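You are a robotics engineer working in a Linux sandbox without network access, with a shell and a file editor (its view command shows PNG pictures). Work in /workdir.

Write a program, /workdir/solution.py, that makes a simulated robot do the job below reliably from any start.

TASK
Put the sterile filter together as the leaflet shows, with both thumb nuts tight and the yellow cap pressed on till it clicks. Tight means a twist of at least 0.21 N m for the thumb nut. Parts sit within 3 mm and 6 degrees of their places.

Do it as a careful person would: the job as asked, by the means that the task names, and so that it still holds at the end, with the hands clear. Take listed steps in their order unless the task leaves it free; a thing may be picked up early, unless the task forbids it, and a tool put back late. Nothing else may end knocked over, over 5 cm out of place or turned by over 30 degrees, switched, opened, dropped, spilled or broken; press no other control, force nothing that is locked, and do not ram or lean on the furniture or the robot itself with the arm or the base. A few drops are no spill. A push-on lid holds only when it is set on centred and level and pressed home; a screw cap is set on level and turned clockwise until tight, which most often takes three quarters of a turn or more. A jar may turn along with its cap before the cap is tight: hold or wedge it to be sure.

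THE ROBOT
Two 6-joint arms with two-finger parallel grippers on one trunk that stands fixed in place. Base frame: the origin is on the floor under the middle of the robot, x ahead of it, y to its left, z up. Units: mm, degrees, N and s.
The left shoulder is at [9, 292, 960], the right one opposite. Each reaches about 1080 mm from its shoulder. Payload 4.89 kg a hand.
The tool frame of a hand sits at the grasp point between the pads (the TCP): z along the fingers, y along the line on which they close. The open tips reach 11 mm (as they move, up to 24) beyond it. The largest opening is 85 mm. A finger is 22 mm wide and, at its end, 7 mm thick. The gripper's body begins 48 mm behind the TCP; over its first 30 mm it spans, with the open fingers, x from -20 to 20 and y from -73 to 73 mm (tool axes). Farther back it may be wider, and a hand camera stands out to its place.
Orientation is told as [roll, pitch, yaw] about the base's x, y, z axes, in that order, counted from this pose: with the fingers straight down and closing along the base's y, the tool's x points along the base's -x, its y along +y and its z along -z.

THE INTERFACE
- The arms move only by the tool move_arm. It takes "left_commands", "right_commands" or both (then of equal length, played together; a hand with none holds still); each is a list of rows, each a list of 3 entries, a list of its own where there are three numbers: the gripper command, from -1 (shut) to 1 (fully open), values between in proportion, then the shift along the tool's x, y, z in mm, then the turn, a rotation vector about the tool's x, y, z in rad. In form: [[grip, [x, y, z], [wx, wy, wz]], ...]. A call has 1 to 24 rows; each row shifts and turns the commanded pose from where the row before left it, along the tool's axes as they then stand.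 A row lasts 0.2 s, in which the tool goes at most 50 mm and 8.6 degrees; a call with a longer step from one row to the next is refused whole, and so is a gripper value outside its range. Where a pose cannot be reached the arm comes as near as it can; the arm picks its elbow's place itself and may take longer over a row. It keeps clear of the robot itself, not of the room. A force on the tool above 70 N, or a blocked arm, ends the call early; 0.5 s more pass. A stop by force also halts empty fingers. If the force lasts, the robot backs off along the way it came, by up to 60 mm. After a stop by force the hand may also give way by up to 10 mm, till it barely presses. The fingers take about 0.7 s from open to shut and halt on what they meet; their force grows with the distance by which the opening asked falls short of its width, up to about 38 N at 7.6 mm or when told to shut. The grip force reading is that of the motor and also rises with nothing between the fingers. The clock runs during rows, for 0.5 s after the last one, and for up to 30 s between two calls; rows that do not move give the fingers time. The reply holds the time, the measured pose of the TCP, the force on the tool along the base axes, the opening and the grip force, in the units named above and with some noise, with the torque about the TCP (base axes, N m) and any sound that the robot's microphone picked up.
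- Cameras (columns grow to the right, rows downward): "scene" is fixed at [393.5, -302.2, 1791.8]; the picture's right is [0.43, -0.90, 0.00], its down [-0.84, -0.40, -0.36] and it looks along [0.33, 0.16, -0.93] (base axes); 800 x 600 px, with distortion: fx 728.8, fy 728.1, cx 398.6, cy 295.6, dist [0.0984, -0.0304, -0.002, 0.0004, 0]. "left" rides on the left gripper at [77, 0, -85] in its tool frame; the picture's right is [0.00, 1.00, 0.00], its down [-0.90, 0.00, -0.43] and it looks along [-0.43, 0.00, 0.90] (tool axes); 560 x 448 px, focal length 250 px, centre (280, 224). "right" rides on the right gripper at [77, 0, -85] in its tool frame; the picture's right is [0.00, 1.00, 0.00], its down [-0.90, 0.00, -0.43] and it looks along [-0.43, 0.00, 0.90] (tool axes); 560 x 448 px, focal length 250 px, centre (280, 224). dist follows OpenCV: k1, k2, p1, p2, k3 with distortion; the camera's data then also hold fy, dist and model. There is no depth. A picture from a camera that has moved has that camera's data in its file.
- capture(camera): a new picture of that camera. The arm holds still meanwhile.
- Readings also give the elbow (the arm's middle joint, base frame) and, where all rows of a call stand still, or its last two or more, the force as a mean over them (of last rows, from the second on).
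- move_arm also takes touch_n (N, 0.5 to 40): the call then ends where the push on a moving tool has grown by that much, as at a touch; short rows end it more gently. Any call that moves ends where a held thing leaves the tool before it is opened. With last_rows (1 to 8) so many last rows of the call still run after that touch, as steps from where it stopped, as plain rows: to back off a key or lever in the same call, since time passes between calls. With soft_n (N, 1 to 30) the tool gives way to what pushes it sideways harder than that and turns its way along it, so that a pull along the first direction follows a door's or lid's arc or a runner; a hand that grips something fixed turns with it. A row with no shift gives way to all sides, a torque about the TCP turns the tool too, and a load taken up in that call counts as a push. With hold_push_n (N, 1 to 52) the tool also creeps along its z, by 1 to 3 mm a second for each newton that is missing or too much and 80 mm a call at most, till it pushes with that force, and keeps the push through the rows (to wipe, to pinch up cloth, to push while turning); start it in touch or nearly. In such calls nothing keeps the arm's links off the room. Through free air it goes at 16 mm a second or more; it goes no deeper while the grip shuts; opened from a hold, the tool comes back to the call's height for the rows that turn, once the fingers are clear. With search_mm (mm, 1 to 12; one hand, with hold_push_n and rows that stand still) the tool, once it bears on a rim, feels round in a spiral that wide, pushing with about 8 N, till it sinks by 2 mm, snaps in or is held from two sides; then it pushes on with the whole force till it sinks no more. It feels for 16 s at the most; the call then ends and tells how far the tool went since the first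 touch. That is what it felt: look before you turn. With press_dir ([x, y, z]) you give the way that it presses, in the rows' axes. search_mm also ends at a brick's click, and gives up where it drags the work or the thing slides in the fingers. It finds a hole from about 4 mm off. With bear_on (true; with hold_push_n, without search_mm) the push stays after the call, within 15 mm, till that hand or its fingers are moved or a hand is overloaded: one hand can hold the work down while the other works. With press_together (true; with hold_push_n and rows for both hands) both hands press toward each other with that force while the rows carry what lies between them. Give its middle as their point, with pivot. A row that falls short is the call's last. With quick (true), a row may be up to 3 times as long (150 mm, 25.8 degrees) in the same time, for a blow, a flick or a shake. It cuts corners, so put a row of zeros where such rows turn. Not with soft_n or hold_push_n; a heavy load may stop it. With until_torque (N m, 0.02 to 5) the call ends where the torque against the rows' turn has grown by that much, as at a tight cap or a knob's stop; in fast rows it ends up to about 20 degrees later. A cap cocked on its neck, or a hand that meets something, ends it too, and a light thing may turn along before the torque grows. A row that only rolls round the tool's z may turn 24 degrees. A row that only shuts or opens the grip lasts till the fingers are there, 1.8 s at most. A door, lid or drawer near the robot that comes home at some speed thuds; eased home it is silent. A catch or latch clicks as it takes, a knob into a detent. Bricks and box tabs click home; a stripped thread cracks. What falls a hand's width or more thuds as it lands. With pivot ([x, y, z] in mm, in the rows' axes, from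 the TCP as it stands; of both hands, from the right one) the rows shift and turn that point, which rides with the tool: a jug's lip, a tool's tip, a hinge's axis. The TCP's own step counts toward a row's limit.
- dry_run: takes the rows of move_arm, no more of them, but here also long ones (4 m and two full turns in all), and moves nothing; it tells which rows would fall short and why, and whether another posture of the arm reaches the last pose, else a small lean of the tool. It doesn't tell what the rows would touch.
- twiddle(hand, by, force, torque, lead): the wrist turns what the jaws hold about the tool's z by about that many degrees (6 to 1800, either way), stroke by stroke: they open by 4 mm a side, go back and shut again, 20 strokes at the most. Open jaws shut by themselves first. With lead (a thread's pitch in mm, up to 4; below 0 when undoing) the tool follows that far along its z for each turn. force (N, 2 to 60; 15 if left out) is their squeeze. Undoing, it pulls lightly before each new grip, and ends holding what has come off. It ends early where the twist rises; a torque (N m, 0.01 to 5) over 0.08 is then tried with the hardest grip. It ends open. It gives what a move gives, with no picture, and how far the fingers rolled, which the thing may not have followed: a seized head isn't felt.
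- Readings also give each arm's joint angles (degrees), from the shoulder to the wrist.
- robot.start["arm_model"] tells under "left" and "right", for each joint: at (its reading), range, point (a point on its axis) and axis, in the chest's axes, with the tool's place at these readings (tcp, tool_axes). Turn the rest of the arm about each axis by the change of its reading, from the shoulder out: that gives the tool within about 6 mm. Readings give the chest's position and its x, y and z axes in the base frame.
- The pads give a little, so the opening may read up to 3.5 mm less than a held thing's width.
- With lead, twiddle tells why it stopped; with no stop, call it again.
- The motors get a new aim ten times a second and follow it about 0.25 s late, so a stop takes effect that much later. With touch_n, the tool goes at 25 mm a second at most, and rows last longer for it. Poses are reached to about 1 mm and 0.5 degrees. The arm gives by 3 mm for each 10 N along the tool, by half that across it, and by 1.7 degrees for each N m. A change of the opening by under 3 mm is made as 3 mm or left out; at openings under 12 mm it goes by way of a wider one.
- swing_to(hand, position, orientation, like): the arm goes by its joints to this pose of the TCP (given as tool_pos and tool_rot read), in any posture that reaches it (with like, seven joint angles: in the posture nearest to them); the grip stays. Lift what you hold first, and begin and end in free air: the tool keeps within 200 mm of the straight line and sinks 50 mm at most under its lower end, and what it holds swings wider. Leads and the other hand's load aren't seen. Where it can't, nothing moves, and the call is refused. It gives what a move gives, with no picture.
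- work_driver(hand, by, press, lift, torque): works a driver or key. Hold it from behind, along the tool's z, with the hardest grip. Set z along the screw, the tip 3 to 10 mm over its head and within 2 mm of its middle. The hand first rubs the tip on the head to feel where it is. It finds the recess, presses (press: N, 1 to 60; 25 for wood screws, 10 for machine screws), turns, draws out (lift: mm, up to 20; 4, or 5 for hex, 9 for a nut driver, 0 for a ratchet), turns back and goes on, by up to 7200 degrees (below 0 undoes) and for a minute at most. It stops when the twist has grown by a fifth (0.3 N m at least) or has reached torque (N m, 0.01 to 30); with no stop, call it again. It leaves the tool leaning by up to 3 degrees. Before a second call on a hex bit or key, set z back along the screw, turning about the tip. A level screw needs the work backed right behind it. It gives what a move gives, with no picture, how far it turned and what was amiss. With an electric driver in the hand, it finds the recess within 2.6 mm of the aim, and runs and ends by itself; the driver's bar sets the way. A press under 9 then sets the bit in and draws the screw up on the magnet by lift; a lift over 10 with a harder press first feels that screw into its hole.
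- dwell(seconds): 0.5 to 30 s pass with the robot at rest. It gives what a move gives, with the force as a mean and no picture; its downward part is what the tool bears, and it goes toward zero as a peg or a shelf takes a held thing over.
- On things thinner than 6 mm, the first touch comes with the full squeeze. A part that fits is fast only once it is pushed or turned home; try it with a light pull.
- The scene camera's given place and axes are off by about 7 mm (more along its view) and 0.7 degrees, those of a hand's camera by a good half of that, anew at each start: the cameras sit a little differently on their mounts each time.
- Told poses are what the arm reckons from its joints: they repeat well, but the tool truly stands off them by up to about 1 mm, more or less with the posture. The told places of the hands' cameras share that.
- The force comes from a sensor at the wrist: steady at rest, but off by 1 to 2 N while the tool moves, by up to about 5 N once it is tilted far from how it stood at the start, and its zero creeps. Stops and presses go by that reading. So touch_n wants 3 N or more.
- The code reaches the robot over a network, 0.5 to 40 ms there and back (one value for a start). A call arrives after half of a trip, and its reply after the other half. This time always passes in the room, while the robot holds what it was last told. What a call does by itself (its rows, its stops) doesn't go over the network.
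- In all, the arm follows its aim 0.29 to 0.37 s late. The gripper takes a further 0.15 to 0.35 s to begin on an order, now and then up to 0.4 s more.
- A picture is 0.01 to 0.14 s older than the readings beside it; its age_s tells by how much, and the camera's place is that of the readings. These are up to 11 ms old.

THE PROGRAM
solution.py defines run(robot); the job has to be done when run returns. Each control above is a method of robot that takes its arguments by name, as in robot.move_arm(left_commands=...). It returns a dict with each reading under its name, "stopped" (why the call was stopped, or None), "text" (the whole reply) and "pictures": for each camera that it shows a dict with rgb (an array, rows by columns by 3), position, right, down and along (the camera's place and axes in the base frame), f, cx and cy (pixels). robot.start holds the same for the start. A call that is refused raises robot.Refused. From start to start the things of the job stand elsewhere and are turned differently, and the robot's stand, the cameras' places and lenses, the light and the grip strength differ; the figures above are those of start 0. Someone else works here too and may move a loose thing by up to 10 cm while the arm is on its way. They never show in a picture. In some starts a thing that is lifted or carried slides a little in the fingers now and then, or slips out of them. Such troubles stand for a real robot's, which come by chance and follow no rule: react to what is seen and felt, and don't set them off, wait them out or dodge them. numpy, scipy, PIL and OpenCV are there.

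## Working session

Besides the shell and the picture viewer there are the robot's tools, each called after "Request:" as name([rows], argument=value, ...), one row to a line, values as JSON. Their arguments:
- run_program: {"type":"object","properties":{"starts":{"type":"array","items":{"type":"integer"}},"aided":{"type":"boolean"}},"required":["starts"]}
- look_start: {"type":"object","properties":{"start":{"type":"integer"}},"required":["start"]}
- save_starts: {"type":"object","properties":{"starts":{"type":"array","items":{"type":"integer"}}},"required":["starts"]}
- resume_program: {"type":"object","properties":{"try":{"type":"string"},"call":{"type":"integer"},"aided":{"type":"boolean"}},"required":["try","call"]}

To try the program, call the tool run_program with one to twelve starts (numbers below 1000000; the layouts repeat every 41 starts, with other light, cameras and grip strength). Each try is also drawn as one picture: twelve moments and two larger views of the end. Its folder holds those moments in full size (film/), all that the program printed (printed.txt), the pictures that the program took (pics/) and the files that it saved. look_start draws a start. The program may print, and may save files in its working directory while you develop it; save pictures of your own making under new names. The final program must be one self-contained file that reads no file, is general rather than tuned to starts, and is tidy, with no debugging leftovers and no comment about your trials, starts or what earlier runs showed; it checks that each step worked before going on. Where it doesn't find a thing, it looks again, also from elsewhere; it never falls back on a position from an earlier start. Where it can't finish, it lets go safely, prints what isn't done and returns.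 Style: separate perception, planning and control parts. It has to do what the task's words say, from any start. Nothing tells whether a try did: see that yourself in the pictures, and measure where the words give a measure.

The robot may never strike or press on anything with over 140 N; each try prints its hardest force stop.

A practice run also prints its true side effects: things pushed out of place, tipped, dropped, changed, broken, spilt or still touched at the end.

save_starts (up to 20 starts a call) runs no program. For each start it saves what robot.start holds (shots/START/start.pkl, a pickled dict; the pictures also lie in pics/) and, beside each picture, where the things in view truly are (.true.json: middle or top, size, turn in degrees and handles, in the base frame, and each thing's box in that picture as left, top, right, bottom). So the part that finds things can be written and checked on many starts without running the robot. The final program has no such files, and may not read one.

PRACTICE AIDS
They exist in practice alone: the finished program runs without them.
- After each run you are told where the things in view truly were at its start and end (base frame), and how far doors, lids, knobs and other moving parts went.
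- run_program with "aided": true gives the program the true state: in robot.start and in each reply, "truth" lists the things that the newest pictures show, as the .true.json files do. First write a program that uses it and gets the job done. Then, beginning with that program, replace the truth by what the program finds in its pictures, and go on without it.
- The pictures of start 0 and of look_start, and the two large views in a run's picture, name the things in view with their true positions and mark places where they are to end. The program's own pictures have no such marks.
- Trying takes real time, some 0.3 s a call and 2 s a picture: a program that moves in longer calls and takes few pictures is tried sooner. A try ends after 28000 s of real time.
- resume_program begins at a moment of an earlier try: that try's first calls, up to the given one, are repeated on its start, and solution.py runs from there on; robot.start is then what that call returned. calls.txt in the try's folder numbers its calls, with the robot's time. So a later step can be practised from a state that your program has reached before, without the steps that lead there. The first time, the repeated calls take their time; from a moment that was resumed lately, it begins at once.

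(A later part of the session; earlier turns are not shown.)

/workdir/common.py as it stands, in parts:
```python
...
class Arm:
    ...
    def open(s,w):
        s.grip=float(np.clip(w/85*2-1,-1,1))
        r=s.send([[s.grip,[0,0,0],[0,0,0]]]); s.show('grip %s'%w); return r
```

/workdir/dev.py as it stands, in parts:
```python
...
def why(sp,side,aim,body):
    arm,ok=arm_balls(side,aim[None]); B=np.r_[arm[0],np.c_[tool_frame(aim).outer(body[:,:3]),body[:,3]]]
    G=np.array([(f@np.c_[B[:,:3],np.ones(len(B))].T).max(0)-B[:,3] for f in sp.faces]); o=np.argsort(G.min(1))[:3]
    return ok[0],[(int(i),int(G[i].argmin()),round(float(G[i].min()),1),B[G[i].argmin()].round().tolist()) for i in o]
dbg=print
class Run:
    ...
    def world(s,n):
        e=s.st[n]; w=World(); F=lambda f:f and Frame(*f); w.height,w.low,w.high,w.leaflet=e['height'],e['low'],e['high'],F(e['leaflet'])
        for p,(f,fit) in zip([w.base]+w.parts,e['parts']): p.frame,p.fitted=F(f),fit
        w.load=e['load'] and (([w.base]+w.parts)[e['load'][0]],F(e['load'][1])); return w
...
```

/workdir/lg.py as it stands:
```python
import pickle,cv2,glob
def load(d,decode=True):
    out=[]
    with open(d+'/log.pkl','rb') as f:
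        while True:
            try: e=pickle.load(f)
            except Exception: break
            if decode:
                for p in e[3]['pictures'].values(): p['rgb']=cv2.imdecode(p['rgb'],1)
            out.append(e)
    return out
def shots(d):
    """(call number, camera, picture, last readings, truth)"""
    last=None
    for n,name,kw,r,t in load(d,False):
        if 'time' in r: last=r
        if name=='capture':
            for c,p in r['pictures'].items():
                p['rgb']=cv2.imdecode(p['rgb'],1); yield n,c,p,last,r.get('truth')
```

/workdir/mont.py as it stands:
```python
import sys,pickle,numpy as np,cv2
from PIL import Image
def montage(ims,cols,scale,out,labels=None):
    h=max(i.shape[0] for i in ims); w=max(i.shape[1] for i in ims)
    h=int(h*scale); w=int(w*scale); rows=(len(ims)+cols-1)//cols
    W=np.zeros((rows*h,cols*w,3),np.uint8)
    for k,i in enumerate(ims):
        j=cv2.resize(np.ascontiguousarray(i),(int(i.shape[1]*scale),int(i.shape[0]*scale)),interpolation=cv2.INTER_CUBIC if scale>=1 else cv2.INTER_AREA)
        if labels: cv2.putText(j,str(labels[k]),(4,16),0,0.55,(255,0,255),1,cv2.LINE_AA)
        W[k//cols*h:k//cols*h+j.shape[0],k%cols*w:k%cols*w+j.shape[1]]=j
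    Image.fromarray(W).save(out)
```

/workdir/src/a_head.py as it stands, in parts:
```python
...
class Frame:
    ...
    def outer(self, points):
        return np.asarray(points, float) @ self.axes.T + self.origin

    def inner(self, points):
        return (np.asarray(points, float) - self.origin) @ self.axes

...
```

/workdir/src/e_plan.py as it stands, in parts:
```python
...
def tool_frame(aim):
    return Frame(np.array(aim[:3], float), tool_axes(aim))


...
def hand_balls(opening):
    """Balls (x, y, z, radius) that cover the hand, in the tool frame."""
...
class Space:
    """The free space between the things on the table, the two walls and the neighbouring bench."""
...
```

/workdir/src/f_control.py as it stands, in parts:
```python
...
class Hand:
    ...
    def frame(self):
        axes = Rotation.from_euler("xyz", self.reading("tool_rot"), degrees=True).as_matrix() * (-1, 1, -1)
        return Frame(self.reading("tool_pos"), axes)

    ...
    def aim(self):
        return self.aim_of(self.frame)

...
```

```bash
cd /workdir && cat > tmp/t37.py <<'EOF'
exec(open('/workdir/dev.py').read())
import re
O=[]
for d in sorted(glob.glob('/workdir/runs/02[0-3]*')):
    R=Run(d)
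    for l in open(d+'/dbg.txt'):
        if ' seat support' in l:
            n=int(l.split()[0][1:]); w=R.world(max(k for k in R.ns if k<n)); r=R.log[n][3]; dz=float(l.split('[')[1].split()[2]); aim=np.r_[r['right_tool_pos'],r['right_tool_rot'][2],0]; aim[2]-=dz
            T=tool_frame(aim); st=[T.inner(w.base.frame.outer([x,0,887-w.height])) for x in (-60,60)]; st.sort(key=lambda p:-p[0])
            O.append((round(st[0][1],1),d[-8:],st[0],dz,why(Space(w,w.load[0]),'right',aim,hand_balls(57))[1][0][1:3],r['right_torque'],R.log[n+1][3].get('right_torque')))
for o in sorted(O,key=lambda o:o[0]): print(*o[1:])
EOF
python3 tmp/t37.py
```

```text
0_start9 [ 33.23 -49.77 -80.3 ] 0.8 (13, 3.7) [0.03, 0.0, 0.0] [0.04, -0.04, 0.0]
_start11 [ 34.91 -48.8  -80.1 ] 0.4 (13, 3.5) [-0.07, 0.07, 0.02] [-0.07, 0.07, 0.02]
start106 [ 38.22 -46.44 -81.5 ] 0.4 (13, 3.5) [-0.03, -0.03, 0.01] [-0.07, 0.02, 0.01]
start108 [ 39.07 -46.25 -80.2 ] 0.3 (13, 4.1) [0.05, 0.01, 0.0] [-0.02, -0.02, 0.01]
_start82 [ 38.86 -46.08 -80.4 ] 0.1 (13, 4.2) [-0.06, 0.0, -0.01] [-0.06, 0.0, 0.0]
_start10 [ 39.26 -45.43 -81.7 ] 0.5 (13, 3.4) [0.14, 0.01, 0.01] [0.08, -0.02, 0.01]
start103 [ 39.51 -45.26 -80.2 ] 0.4 (13, 3.4) [-0.01, 0.0, 0.02] [-0.05, 0.04, 0.02]
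_start93 [ 38.24 -45.26 -80.3 ] 0.1 (13, 3.9) [0.05, 0.01, -0.01] [0.04, 0.09, -0.01]
_start99 [ 45.05 -38.48 -81.4 ] 0.6 (13, 3.8) [-0.02, 0.02, -0.01] [-0.03, 0.0, -0.01]
_start85 [ 51.87 -29.68 -81.2 ] 0.4 (13, 4.0) [-0.04, -0.07, 0.0] [-0.06, -0.06, -0.02]
0_start1 [ 56.46 -21.15 -81.  ] 0.2 (13, 3.6) [-0.03, 0.11, 0.0] [-0.03, 0.08, 0.0]
_start97 [ 57.11 -20.39 -80.6 ] 0.1 (13, 4.4) [0.07, 0.0, 0.01] [0.01, 0.01, 0.02]
_start84 [ 56.21 -19.96 -82.3 ] 0.1 (13, 3.7) [0.09, 0.04, 0.02] [0.11, 0.09, 0.02]
_start84 [ 56.24 -19.93 -83.  ] 0.9 (13, 3.3) [0.08, -0.05, 0.02] [0.12, -0.03, 0.01]
start100 [ 57.78 -16.04 -82.4 ] 0.5 (41, 2.4) [-0.16, 0.02, 0.02] [-0.2, -0.01, 0.03]
start109 [ 57.87 -15.4  -82.5 ] 0.5 (41, 2.2) [0.03, -0.05, 0.01] [0.06, -0.03, 0.0]
1_start3 [ 58.22 -15.33 -80.3 ] 0.0 (41, 2.9) [0.0, 0.1, 0.0] [0.03, 0.06, 0.01]
_start94 [ 57.74  14.64 -80.4 ] 0.2 (41, 3.0) [0.13, 0.03, -0.01] [0.08, 0.02, -0.02]
0_start8 [ 57.51  15.37 -81.5 ] 0.1 (41, 3.0) [-0.01, -0.03, 0.02] [-0.03, -0.04, 0.02]
_start96 [ 58.4   15.35 -82.6 ] 1.1 (41, 2.2) [0.09, -0.01, -0.02] [0.06, 0.0, -0.02]
_start96 [ 57.57  16.02 -83.5 ] 2.0 (41, 2.3) [0.05, 0.01, 0.0] [0.04, 0.01, -0.01]
start102 [ 56.49  19.59 -82.3 ] 0.9 (13, 3.2) [0.05, -0.01, 0.02] [0.06, -0.01, 0.03]
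_start98 [ 56.57  20.05 -81.1 ] 0.1 (13, 3.8) [-0.01, -0.05, 0.0] [0.02, -0.04, 0.0]
_start87 [ 56.94  20.34 -80.8 ] 0.2 (13, 4.1) [0.05, -0.04, 0.01] [0.01, 0.0, 0.0]
start110 [ 56.4   20.28 -81.6 ] 1.2 (13, 3.5) [-0.01, 0.02, 0.01] [-0.01, 0.05, 0.01]
1_start6 [ 56.25  20.43 -82.1 ] 1.0 (13, 3.3) [-0.02, 0.07, 0.01] [-0.02, 0.05, 0.0]
start107 [ 56.92  20.41 -82.1 ] 0.4 (13, 3.0) [0.09, -0.03, 0.02] [0.06, -0.01, 0.02]
start111 [ 56.86  20.86 -81.4 ] 0.2 (13, 4.0) [-0.01, 0.06, 0.01] [0.03, 0.01, 0.02]
start104 [ 56.06  21.1  -81.4 ] 0.0 (13, 4.1) [0.03, 0.04, -0.01] [0.06, 0.03, 0.01]
_start94 [ 48.55  34.52 -80.5 ] -0.1 (13, 4.3) [0.1, 0.07, 0.01] [0.05, 0.07, 0.01]
_start12 [ 49.16  34.75 -81.  ] 0.3 (13, 4.1) [-0.12, 0.08, 0.0] [-0.12, 0.05, 0.01]
start103 [ 37.89  46.1  -79.4 ] 0.5 (13, 4.1) [-0.08, -0.07, 0.02] [-0.05, -0.01, 0.03]
start105 [ 38.79  46.77 -81.5 ] 0.4 (13, 3.3) [0.05, 0.0, 0.01] [0.06, 0.0, 0.01]
```

```bash
cd /workdir && wc -l src/*.py && cat src/a_head.py && cat src/g_job.py
```

```text
  142 src/a_head.py
  153 src/b_view.py
  233 src/c_find.py
  128 src/c_pose.py
  176 src/d_world.py
  501 src/e_plan.py
  127 src/f_control.py
  471 src/g_job.py
 1931 total
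"""Puts the sterile filter together.

Perception turns hand-camera pictures into poses, planning finds grasps and
collision-free ways, control moves the arms, and the job strings the steps together.
Units are mm, degrees, N and N m; heights of the filter count from the table top.
"""
import heapq
import itertools
from contextlib import suppress
from dataclasses import dataclass, field, replace
from functools import partial

import cv2
import numpy as np
from scipy import ndimage
from scipy.optimize import least_squares
from scipy.spatial import ConvexHull
from scipy.spatial.transform import Rotation


# ======================================================================================
# Dimensions
# ======================================================================================

@dataclass(frozen=True)
class Kind:
    """The shape and look of a part, and where it is seated."""
    name: str
    width: float        # across the fingers; the diameter of a round part
    length: float
    height: float       # of the main body
    colour: str
    seat: float         # height of its underside in the finished filter

    @property
    def is_round(self):
        return self.length == self.width


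BASE = Kind("base", 100, 160, 14, "metal", 0)
DISC = Kind("support disc", 46, 46, 14, "beige", 40)
RING = Kind("membrane ring", 56, 56, 14, "blue", 48)
BARREL = Kind("barrel", 56, 56, 55, "metal", 57)
SEAL = Kind("seal", 54, 54, 14, "red", 109)
PLATE = Kind("head plate", 56, 148, 10, "metal", 123)
NUT = Kind("thumb nut", 30, 30, 16, "black", 133)
CAP = Kind("cap", 20, 20, 18, "yellow", 139)
ORDER = (DISC, RING, BARREL, SEAL, PLATE, NUT, NUT, CAP)
REVERSIBLE = (DISC, RING)
# How far a part goes over or into its mate before it rests, and how far it is then screwed or pressed on.
LEAD_IN = {DISC: 3, RING: 6, BARREL: 5, SEAL: 3, PLATE: 24, NUT: 7, CAP: 10}
SEAT_TRAVEL = {NUT: 7, CAP: 2}

CUP_RADIUS, CUP_HEIGHT = 31.0, 43.0
DRAIN_RADIUS, DRAIN_HEIGHT = 3.5, 40.0
STUD_OFFSET, STUD_HEIGHT, COLLAR_RADIUS = 60.0, 147.0, 8.0
PLATE_CHAMFER, NIPPLE_HEIGHT = 12.0, 28.0
THREAD_PITCH, THREAD_START = 1.25, 140.0
LEAFLET_WIDTH, LEAFLET_DEPTH, LEAFLET_HEIGHT, LEAFLET_LEAN = 420.0, 193.0, 265.0, 135.0
BENCH_HEIGHT = 740.0    # the standard height; the true one is measured with the camera

CAMERA_PLACE = np.array([77.0, 0.0, -83.6])
CAMERA_AXES = np.array([[0, -0.90259, -0.4305], [1, 0, 0], [0, -0.4305, 0.90259]])
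UP = np.array([0.0, 0.0, 1.0])


class Trouble(Exception):
    """A step did not work, but may if it is tried again."""


class Hopeless(Exception):
    """The job cannot be finished."""


def about_z(degrees):
    c, s = np.cos(np.radians(degrees)), np.sin(np.radians(degrees))
    return np.array([[c, -s, 0], [s, c, 0], [0, 0, 1]])


def wrapped(degrees, period=360):
    return (degrees + period / 2) % period - period / 2


def fingertip_reach(opening):
    """How far the fingertips stand out beyond the TCP at this opening."""
    return np.sqrt(57.15 ** 2 - (opening / 2 - 5) ** 2) - 32.85


def box_corners(xs, ys, zs):
    return np.array(list(itertools.product(xs, ys, zs)), float)


def circle(radius, height, count=48):
    angles = np.arange(count) * 2 * np.pi / count
    return np.c_[radius * np.cos(angles), radius * np.sin(angles), np.full(count, height)]


def bounding_planes(corners):
    """The planes that touch a convex solid on its faces and along its sharp edges."""
    hull = ConvexHull(corners)
    faces = hull.equations[:, :3]
    edges = (faces[:, None] + faces[hull.neighbors]).reshape(-1, 3)
    lengths = np.linalg.norm(edges, axis=1, keepdims=True)
    normals = np.unique(np.r_[faces, (edges / lengths)[lengths[:, 0] < 1.9]].round(4) + 0.0, axis=0)
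    return np.c_[normals, -(corners @ normals.T).max(axis=0)]


def height_over(planes, points):
    """How far points lie outside a convex solid, given by its bounding planes."""
    return (points @ planes[:, :3].T + planes[:, 3]).max(axis=-1)


@dataclass
class Frame:
    """A rigid pose. A part's frame sits under its middle, with x along its length."""
    origin: np.ndarray
    axes: np.ndarray = field(default_factory=lambda: np.eye(3))

    @staticmethod
    def upright(x, y, z, yaw=0.0):
        return Frame(np.array([x, y, z], float), about_z(yaw))

    @property
    def yaw(self):
        return np.degrees(np.arctan2(self.axes[1, 0], self.axes[0, 0]))

    def outer(self, points):
        return np.asarray(points, float) @ self.axes.T + self.origin

    def inner(self, points):
        return (np.asarray(points, float) - self.origin) @ self.axes

    def inverse(self):
        return Frame(-self.origin @ self.axes, self.axes.T)

    def __matmul__(self, other):
        return Frame(self.outer(other.origin), self.axes @ other.axes)

    def nudged(self, step):
        """Shifted by step[:3] and turned by step[3:], both in its own axes."""
        turn = Rotation.from_rotvec(np.radians(step[3:])).as_matrix()
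        return self @ Frame(np.asarray(step[:3], float), turn)


# ======================================================================================
# The job
# ======================================================================================

NUT_TORQUE, LEAST_NUT_TORQUE = 0.32, 0.26
MOST_TRIES = 12


@dataclass
class Load:
    """A part in a hand."""
    part: Part
    grasp: Grasp
    frame: Frame        # in the tool frame


class Handler:
    """Moves the hands about the table, and finds, takes and puts down parts."""

    def __init__(self, robot):
        self.hands = {side: Hand(robot, side) for side in MIRROR}
        self.right, self.left = self.hands["right"], self.hands["left"]
        self.world = World()
        self.load = None

    # ---- getting about ----

    @property
    def carrier(self):
        return self.hands[self.load.grasp.side]

    def body(self, hand):
        balls = hand_balls(hand.opening)
        if self.load and hand is self.carrier:
            balls = np.r_[balls, part_balls(self.load.part.kind, self.load.frame)]
        return balls

    def follow(self, hand, way):
        for aim in way:
            if effort(hand.aim, aim) > 2:
                hand.move(aim, 26.0 if self.load else 38.0)

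    def travel(self, hand, goal):
        self.follow(hand, Space(self.world).route(hand.side, hand.aim, goal, self.body(hand)))

    def park(self, hand):
        if effort(hand.aim, PARKED[hand.side]) > 10:
            self.travel(hand, PARKED[hand.side])

    def use(self, side):
        """The hand of this side, with the other one out of its way."""
        self.park(self.left if side == "right" else self.right)
        return self.hands[side]

    def look_from(self, hand, aims, margin=25):
        """A view from each of these aims, or from as near to it as there is room."""
        for aim in aims:
            aim = Space(self.world).within_reach(hand.side, aim, self.body(hand), margin)
            if aim is not None:
                self.travel(self.use(hand.side), aim)
                yield hand.look()

    # ---- finding things ----

    def survey(self):
        """Maps the table, calibrates the cameras and finds the parts."""
        world, views = self.world, {}
        for hand, first in ((self.left, (600, 100, 1080, 0, -15)), (self.right, (600, -310, 1080, 0, -15))):
            hand.move(np.array([min(hand.aim[0], first[0]), *first[1:3], 0, 0], float))
            hand.move(np.array(first, float))
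            views[hand] = [hand.look()]
        world.map_table(views[self.left] + views[self.right])
        self.travel(self.left, lookouts(world, "left")[0])
        views[self.left].append(self.left.look())
        views[self.right] += self.look_from(self.right, lookouts(world, "right")[:2], 40)
        world.base.frame = world.sight(world.base, views[self.right][1:]) or self.search_base()
        close_views = self.calibrate_right()
        world.map_table(views[self.right] + close_views)
        for part in world.parts:
            part.frame = world.sight(part, views[self.right] + close_views[::4])
        world.calibrate_on_parts(views[self.left])
        world.map_table(views[self.right] + close_views + views[self.left])
        for part in world.parts:
            part.frame = part.frame or world.sight(part, views[self.left]) or self.search(part)
        dbg("table", world.low, world.high, world.height, self.right.camera.error, self.left.camera.error)
        dbg([(p.kind.name, p.frame.origin[:2].round(1).tolist()) for p in world.placed()])

    def calibrate_right(self):
        """Finds the right camera's mounting error and the table's height from views of the base's drain."""
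        world, hand = self.world, self.right
        for _ in range(3):
            views = list(self.look_from(hand, calibration_aims(world.base.frame), 28))
            if world.calibrate_on_base(views):
                aims = close_up_aims(Space(world), world.base.frame, self.body(hand), hand.aim)
                views += self.look_from(hand, aims, TRAVEL_MARGIN)
                if world.calibrate_on_base(views):
                    return views
            world.base.frame = self.search_base()
        raise Trouble("the camera could not be calibrated")

    def search(self, part):
        """The frame of a part that stands upright anywhere on the table, or None."""
        views = (view for hand in self.hands.values() for view in self.look_from(hand, lookouts(self.world, hand.side)))
        return next(filter(None, (self.world.sight(part, [view]) for view in views)), None)

    def search_base(self):
        frame = self.search(self.world.base)
        if frame is None:
            raise Trouble("the base is not to be found")
        return frame

    def examine(self, part, place):
        """Looks from all sides for a part that lies any way up near this place. True if it is there."""
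        world, space = self.world, Space(self.world)
        aims = {hand: aims_around(space, hand.side, place, hand_balls(85)) for hand in self.hands.values()}
        hand = self.right if len(aims[self.right]) >= min(3, len(aims[self.left])) else self.left
        hand.grip(85)
        views = list(self.look_from(hand, aims[hand], TRAVEL_MARGIN))
        frame = find_pose(views, part.kind, place, world.solids()) if len(views) > 1 else None
        if frame is None or lowest_point(part.kind, frame) < world.height - 6:
            return False
        world.note_pose(part, frame)
        return True

    def find(self, part):
        """Finds a part whose place is unknown, however it lies."""
        world, views = self.world, []
        if part.kind is PLATE or not part.tumbled:
            part.frame = self.search(part)
            part.tumbled = part.frame is None
            if not part.tumbled:
                return
        self.locate_filter()
        for hand in self.hands.values():
            views += self.look_from(hand, lookouts(world, hand.side))
            for view in views:
                world.track(view)
            places = world.seek(part, views) + [world.seat(part).outer(part.kind.height / 2 * UP)]
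            if any(self.examine(part, place) for place in places):
                return
        raise Hopeless(f"the {part.kind.name} is not to be found")

    def locate_filter(self, part=None):
        """Measures where the filter stands now, in two views that also show this part of it. Returns the views."""
        world, hand = self.world, self.use("right")
        for _ in range(4):
            aims = plan_overlooks(world, (part or world.base).frame.origin, self.body(hand), hand.aim)
            views = list(self.look_from(hand, aims, TRAVEL_MARGIN))
            if world.follow_filter(views):
                return views
            world.move_filter(world.sight(world.base, views, world.base.frame) or self.search_base())
        raise Trouble("the base could not be measured")

    # ---- handling parts ----

    def approach(self, part, plan):
        """Brings a hand before a part, planning anew while it is seen elsewhere. Returns the grasp, or None."""
        world, hard_to_see = self.world, part.tumbled
        for _ in range(MOST_TRIES):
            grasp = plan(Space(world, part), part.kind, part.frame)
            if grasp is None:
                return None
            hand, expected = self.use(grasp.side), part.frame
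            hand.grip(grasp.opening)
            self.travel(hand, grasp.before)
            if hard_to_see:
                return grasp
            view = hand.look()
            seen = world.sight(part, [view], expected)
            dbg("take", part.kind.name, grasp.side, grasp.aim, grasp.opening, expected.origin[:2], seen and seen.origin[:2])
            world.track(view, part)
            part.frame = seen or (self.search_base() if part is world.base else self.search(part))
            if part.frame is None:
                raise Trouble(f"the {part.kind.name} is gone")
            if displacement(part.kind, expected, part.frame) < 4:
                if seen:
                    return adapted(grasp, part.kind, expected, seen)
                hard_to_see = True
        raise Trouble(f"the {part.kind.name} does not stay in one place")

    def close_in(self, grasp):
        """Goes in and grips, and returns the tool's frame. At a touch or a wrong width it backs out instead."""
        hand = self.hands[grasp.side]
        if hand.move(grasp.aim, 5.0, touch_n=7):
            hand.move(shifted(hand.aim, 2 * UP), 2.0)
        else:
            hand.settle(grasp.aim, tolerance=0.6)
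        if np.linalg.norm((hand.aim - grasp.aim)[:3]) < 4:
            tool = hand.frame
            hand.grip(grasp.hold.width - 9)
            dbg("gripped", grasp.side, grasp.aim, grasp.tip_by, hand.opening, hand.reading("grasp_force"))
            if -4 < hand.opening - grasp.hold.width < 1.5:
                return tool
            hand.grip(grasp.opening)
        hand.move(grasp.before)
        return None

    def take(self, part, plan):
        """Makes a part the load, gripped as the plan says. False if there is no such grasp."""
        grasp = self.approach(part, plan)
        if grasp is None:
            return False
        frame, part.frame = part.frame, None
        tool = self.close_in(grasp)
        if tool is None:
            part.tumbled = True
            raise Trouble(f"the {part.kind.name} could not be gripped")
        held = tool.inverse() @ frame
        held.origin[1] -= held.outer(grasp.hold.height * UP)[1]     # the fingers centre it
        self.load = Load(part, grasp, held)
        return True

    def lift(self):
        hand = self.carrier
        hand.move(plan_lift(Space(self.world), hand.side, self.load.grasp.aim, self.body(hand)), 20.0)

    def let_go(self, opening, away):
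        """Opens the fingers where the load stands and backs off to an aim."""
        hand, part = self.carrier, self.load.part
        frame, self.load = hand.frame @ self.load.frame, None
        if not part.fitted:
            part.frame = Frame.upright(*frame.origin[:2], self.world.height, frame.yaw)
        hand.grip(opening)
        hand.move(away, 20.0)

    def set_down(self, keep_off=0.0):
        """Puts the load on a free place, at least this far from the base."""
        hand, load, space = self.carrier, self.load, Space(self.world)
        there = plan_set_down(self.world, load.part, load.grasp, load.frame, keep_off)
        sag = self.world.height - lowest_point(load.part.kind, tool_frame(there.aim) @ load.frame)
        trip = hand.side, hand.aim, shifted(there.aim, (CARRY_HEIGHT + sag) * UP), self.body(hand)
        self.follow(hand, space.low_route(*trip) or space.route(*trip))
        hand.move(shifted(there.aim, -6 * UP), 1.5, touch_n=4)
        self.let_go(there.opening, there.before)
        if load.part.tumbled:
            place, load.part.frame = (tool_frame(there.aim) @ load.frame).outer(load.part.kind.height / 2 * UP), None
            self.examine(load.part, place)

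    def fetch(self, part, keep_off=0.0):
        """Brings a part nearer, and nearer to upright."""
        if not self.take(part, plan_fetch):
            raise Hopeless(f"the {part.kind.name} lies where no hand can grip it")
        self.lift()
        self.set_down(keep_off)

    def note_drop(self):
        """Counts the load as lying anywhere, and takes the empty hand away."""
        if self.load:
            hand, load, self.load = self.carrier, self.load, None
            load.part.tumbled = True
            hand.grip(load.grasp.hold.width + RELEASE_PLAY)
            hand.move(shifted(hand.aim, 40 * UP), 5.0, touch_n=10)


class Job(Handler):
    """The steps of the leaflet."""

    in_doubt = False    # whether a trouble may have disturbed what is already fitted

    def draw_base_near(self):
        """Slides the base toward the robot until the right hand can stand over both studs."""
        world, hand = self.world, self.right
        for _ in range(MOST_TRIES):
            if studs_in_reach(world.base.frame, spare=1.5 if world.parts[0].fitted else 6):
                return
            for part in world.parts:
                if part.frame is None:
                    self.find(part)
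            shift, blockers = plan_base_shift(world)
            if blockers:
                self.fetch(blockers[0], keep_off=np.linalg.norm(shift) + 35)
                continue
            grasp = self.approach(world.base, partial(plan_grasp, pitches=range(-30, 31, 3)))
            if grasp is None:
                break
            if self.close_in(grasp):
                with suppress(Trouble):
                    hand.move(shifted(grasp.aim, shift), 4.0, touch_n=25)
                gone = (hand.aim - grasp.aim)[:3] * (1, 1, 0)
                world.move_filter(Frame(gone) @ world.base.frame)
                hand.grip(grasp.opening)
                hand.move(shifted(grasp.before, gone), 20.0)
            self.locate_filter()
        raise Hopeless("the base cannot be brought within reach")

    def bring_over_seat(self):
        """Lifts the load and carries it to just above its seat, watching how it sits in the fingers."""
        world, hand, load = self.world, self.right, self.load
        kind = load.part.kind
        gripped = measure_held(hand.look(), kind, load.frame)
        self.lift()
        seating, way = plan_carry(world, load.part, load.frame, hand.aim)
        dbg("way", np.array([hand.aim] + way + seating.entry[1::2]).round().astype(int).tolist())
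        for stretch, way_back, most_slide in ((way, seating.entry[:1], 2), (seating.entry, seating.entry[::-1], HOVER)):
            self.follow(hand, stretch)
            view = hand.look()
            load.frame = measure_held(view, kind, gripped)
            make_up = view.tool.axes @ (gripped.origin - load.frame.origin)
            if displacement(kind, gripped, load.frame) > most_slide:
                self.follow(hand, shifted(way_back, make_up))
                raise Trouble(f"the {kind.name} has slid in the fingers")
        if world.filter_has_moved(view, (view.tool @ load.frame).outer(load.part.shape()[0])):
            self.follow(hand, way_back)
            raise Trouble("the filter has been moved")
        if np.linalg.norm(make_up) > 1.5:
            seating.aim = shifted(seating.aim, make_up)
        hand.settle(np.r_[seating.aim[:2], seating.entry[-1][2:]], load.frame.origin)
        return seating

    def place(self):
        """Sets the load on its seat."""
        hand, part = self.right, self.load.part
        seating = self.bring_over_seat()
        hand.move(shifted(seating.aim, -4 * UP), 1.2, touch_n=5)
        dbg("seat", part.kind.name, hand.aim - seating.aim, hand.reading("force"))
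        for _ in range(2):
            if hand.aim[2] - seating.aim[2] > 1.5:
                hand.feel_round(8)
                dbg("felt", hand.aim - seating.aim, hand.reply["stopped"])
                hand.move(np.r_[seating.aim[:2], hand.aim[2] + 0.5, seating.aim[3:]], 0.8, touch_n=5)
                dbg("centred", hand.aim - seating.aim, hand.reply["stopped"], hand.reading("force"))
        if hand.aim[2] - seating.aim[2] > 2.8:
            self.follow(hand, seating.entry[::-1])
            raise Trouble(f"the {part.kind.name} does not go onto its seat")
        part.frame, part.fitted = self.world.seat(part) @ Frame(SEAT_TRAVEL.get(part.kind, 0) * UP), True
        self.let_go(self.load.grasp.hold.width + RELEASE_PLAY, seating.away)

    def inspect(self, part):
        """Checks from two sides that a part is on its seat. Returns how far it has yet to go down."""
        world, views = self.world, self.locate_filter(part)
        frame, borne_out = fit_pose(views, part.kind, [part.frame] * 8, world.solids(part), 3.0, faces=(1,))
        world.note_pose(part, frame)
        if not (borne_out and part.fitted):
            part.frame, part.fitted, part.tumbled = None, False, True
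            raise Trouble(f"the {part.kind.name} is not seen on its seat")
        return part.frame.origin[2] - world.seat(part).origin[2]

    def tighten(self, nut):
        """Screws down a nut that sits on its stud."""
        world, hand = self.world, self.use("right")
        aim = plan_fastening(world, nut, HOLDS[NUT][0].height - PAD_DEPTH + 1, NUT.width)
        home = aim[2] - (nut.frame.origin - world.seat(nut).origin)[2]
        hand.grip(NUT.width + 16)
        self.travel(hand, over_studs(world, aim))
        tight = False
        if not hand.move(aim, 5.0, touch_n=7):
            for degrees, torque in [(900, NUT_TORQUE)] * 3 + [(150, LEAST_NUT_TORQUE)]:
                hand.settle(np.r_[aim[:2], max(hand.aim[2], home), aim[3:]], tolerance=0.4)
                tight = hand.twiddle(degrees, torque)
                dbg("twiddle", hand.reply["stopped"], hand.reply.get("fingers rolled"), hand.aim - aim)
                if tight:
                    break
        hand.move(over_studs(world, np.r_[hand.aim[:4], 0]), 20.0)
        if self.inspect(nut) > 3:
            self.loosen(nut)
            raise Trouble("the thumb nut has not gone down its thread")
        if not tight:
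            raise Trouble("the thumb nut is not tight")

    def loosen(self, nut):
        """Backs a nut off its thread, so that it can be started again."""
        world, hand = self.world, self.right
        aim = plan_fastening(world, nut, HOLDS[NUT][0].height - PAD_DEPTH + 1, NUT.width)
        engaged = world.height + THREAD_START - nut.frame.origin[2]
        self.travel(hand, over_studs(world, aim))
        if not hand.move(aim, 5.0, touch_n=7):
            hand.twiddle(-360 * (engaged / THREAD_PITCH + 1), 2 * NUT_TORQUE)
            hand.grip(NUT.width + 16)
        hand.move(over_studs(world, np.r_[hand.aim[:4], 0]), 20.0)
        self.inspect(nut)

    def press(self, cap):
        """Presses the cap home with the shut fingertips."""
        world, hand = self.world, self.use("right")
        aim = plan_fastening(world, cap, CAP.height, 0)
        hand.grip(0)
        self.travel(hand, over_studs(world, aim))
        for force in (26, 38):
            hand.settle(shifted(aim, 6 * UP), tolerance=0.5)
            hand.move(shifted(aim, -18 * UP), 0.8, touch_n=force)
            dbg("press", hand.aim - aim, hand.reading("force"), hand.sounds)
            if "snap" in hand.sounds:
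                break
        hand.move(over_studs(world, aim), 20.0)
        hand.grip(85)
        self.inspect(cap)
        if "snap" not in hand.sounds:
            raise Trouble("the cap has not clicked")

    def fit(self, part):
        """Does the leaflet's step for a part, from wherever the part is."""
        for _ in range(MOST_TRIES):
            self.draw_base_near()
            if part.frame is None:
                self.find(part)
            if part.fitted:
                break
            if part.tumbled:
                self.fetch(part)
            elif self.in_doubt:
                self.review_step_before(part)
            elif self.take(part, plan_grasp):
                self.right.sounds = ""
                self.place()
                self.inspect(part)
            else:
                self.fetch(part)
        if not part.fitted:
            raise Trouble(f"the {part.kind.name} could not be stood within reach")
        if part.kind is NUT:
            self.tighten(part)
        elif part.kind is CAP:
            self.press(part)

    def review_step_before(self, part):
        """Makes sure that a trouble with this part has not unseated the one before it."""
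        for earlier in self.world.parts[:self.world.parts.index(part)][-1:]:
            if earlier.fitted:
                self.inspect(earlier)
            else:
                self.fit(earlier)
        self.in_doubt = False

    def persist(self, step):
        """Does a step, and after a trouble frees the hand, looks where the filter is and tries again."""
        dropped = False
        for attempt in range(MOST_TRIES):
            try:
                if dropped:
                    self.note_drop()
                elif self.load:
                    self.set_down()
                if attempt and self.right.camera.calibrated:
                    self.locate_filter()
                return step()
            except Trouble as trouble:
                print("Trying again:", trouble)
                dropped, self.in_doubt = isinstance(trouble, Dropped), True
        raise Hopeless("a step has failed again and again")

    def withdraw(self):
        """Puts down what is held and takes both hands out of the way."""
        with suppress(Trouble):
            if self.load:
                self.set_down()
        with suppress(Trouble):
            if self.load:
                self.carrier.move(shifted(self.carrier.aim, -200 * UP), 4.0, touch_n=5)
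                self.note_drop()
        for hand in self.hands.values():
            with suppress(Trouble):
                self.park(hand)


def run(robot):
    job = Job(robot)
    to_do = list(job.world.parts)
    first_nut = to_do[ORDER.index(NUT)]
    to_do.insert(ORDER.index(CAP), first_nut)   # it is tried once more when the second one is tight
    try:
        job.persist(job.survey)
        while to_do:
            job.persist(partial(job.fit, to_do[0]))
            del to_do[0]
        print("The filter is assembled.")
    except Hopeless as reason:
        print(f"Stopped because {reason}. Not done:", ", ".join(part.kind.name for part in dict.fromkeys(to_do)))
    if job.world.low is not None:
        job.withdraw()
```

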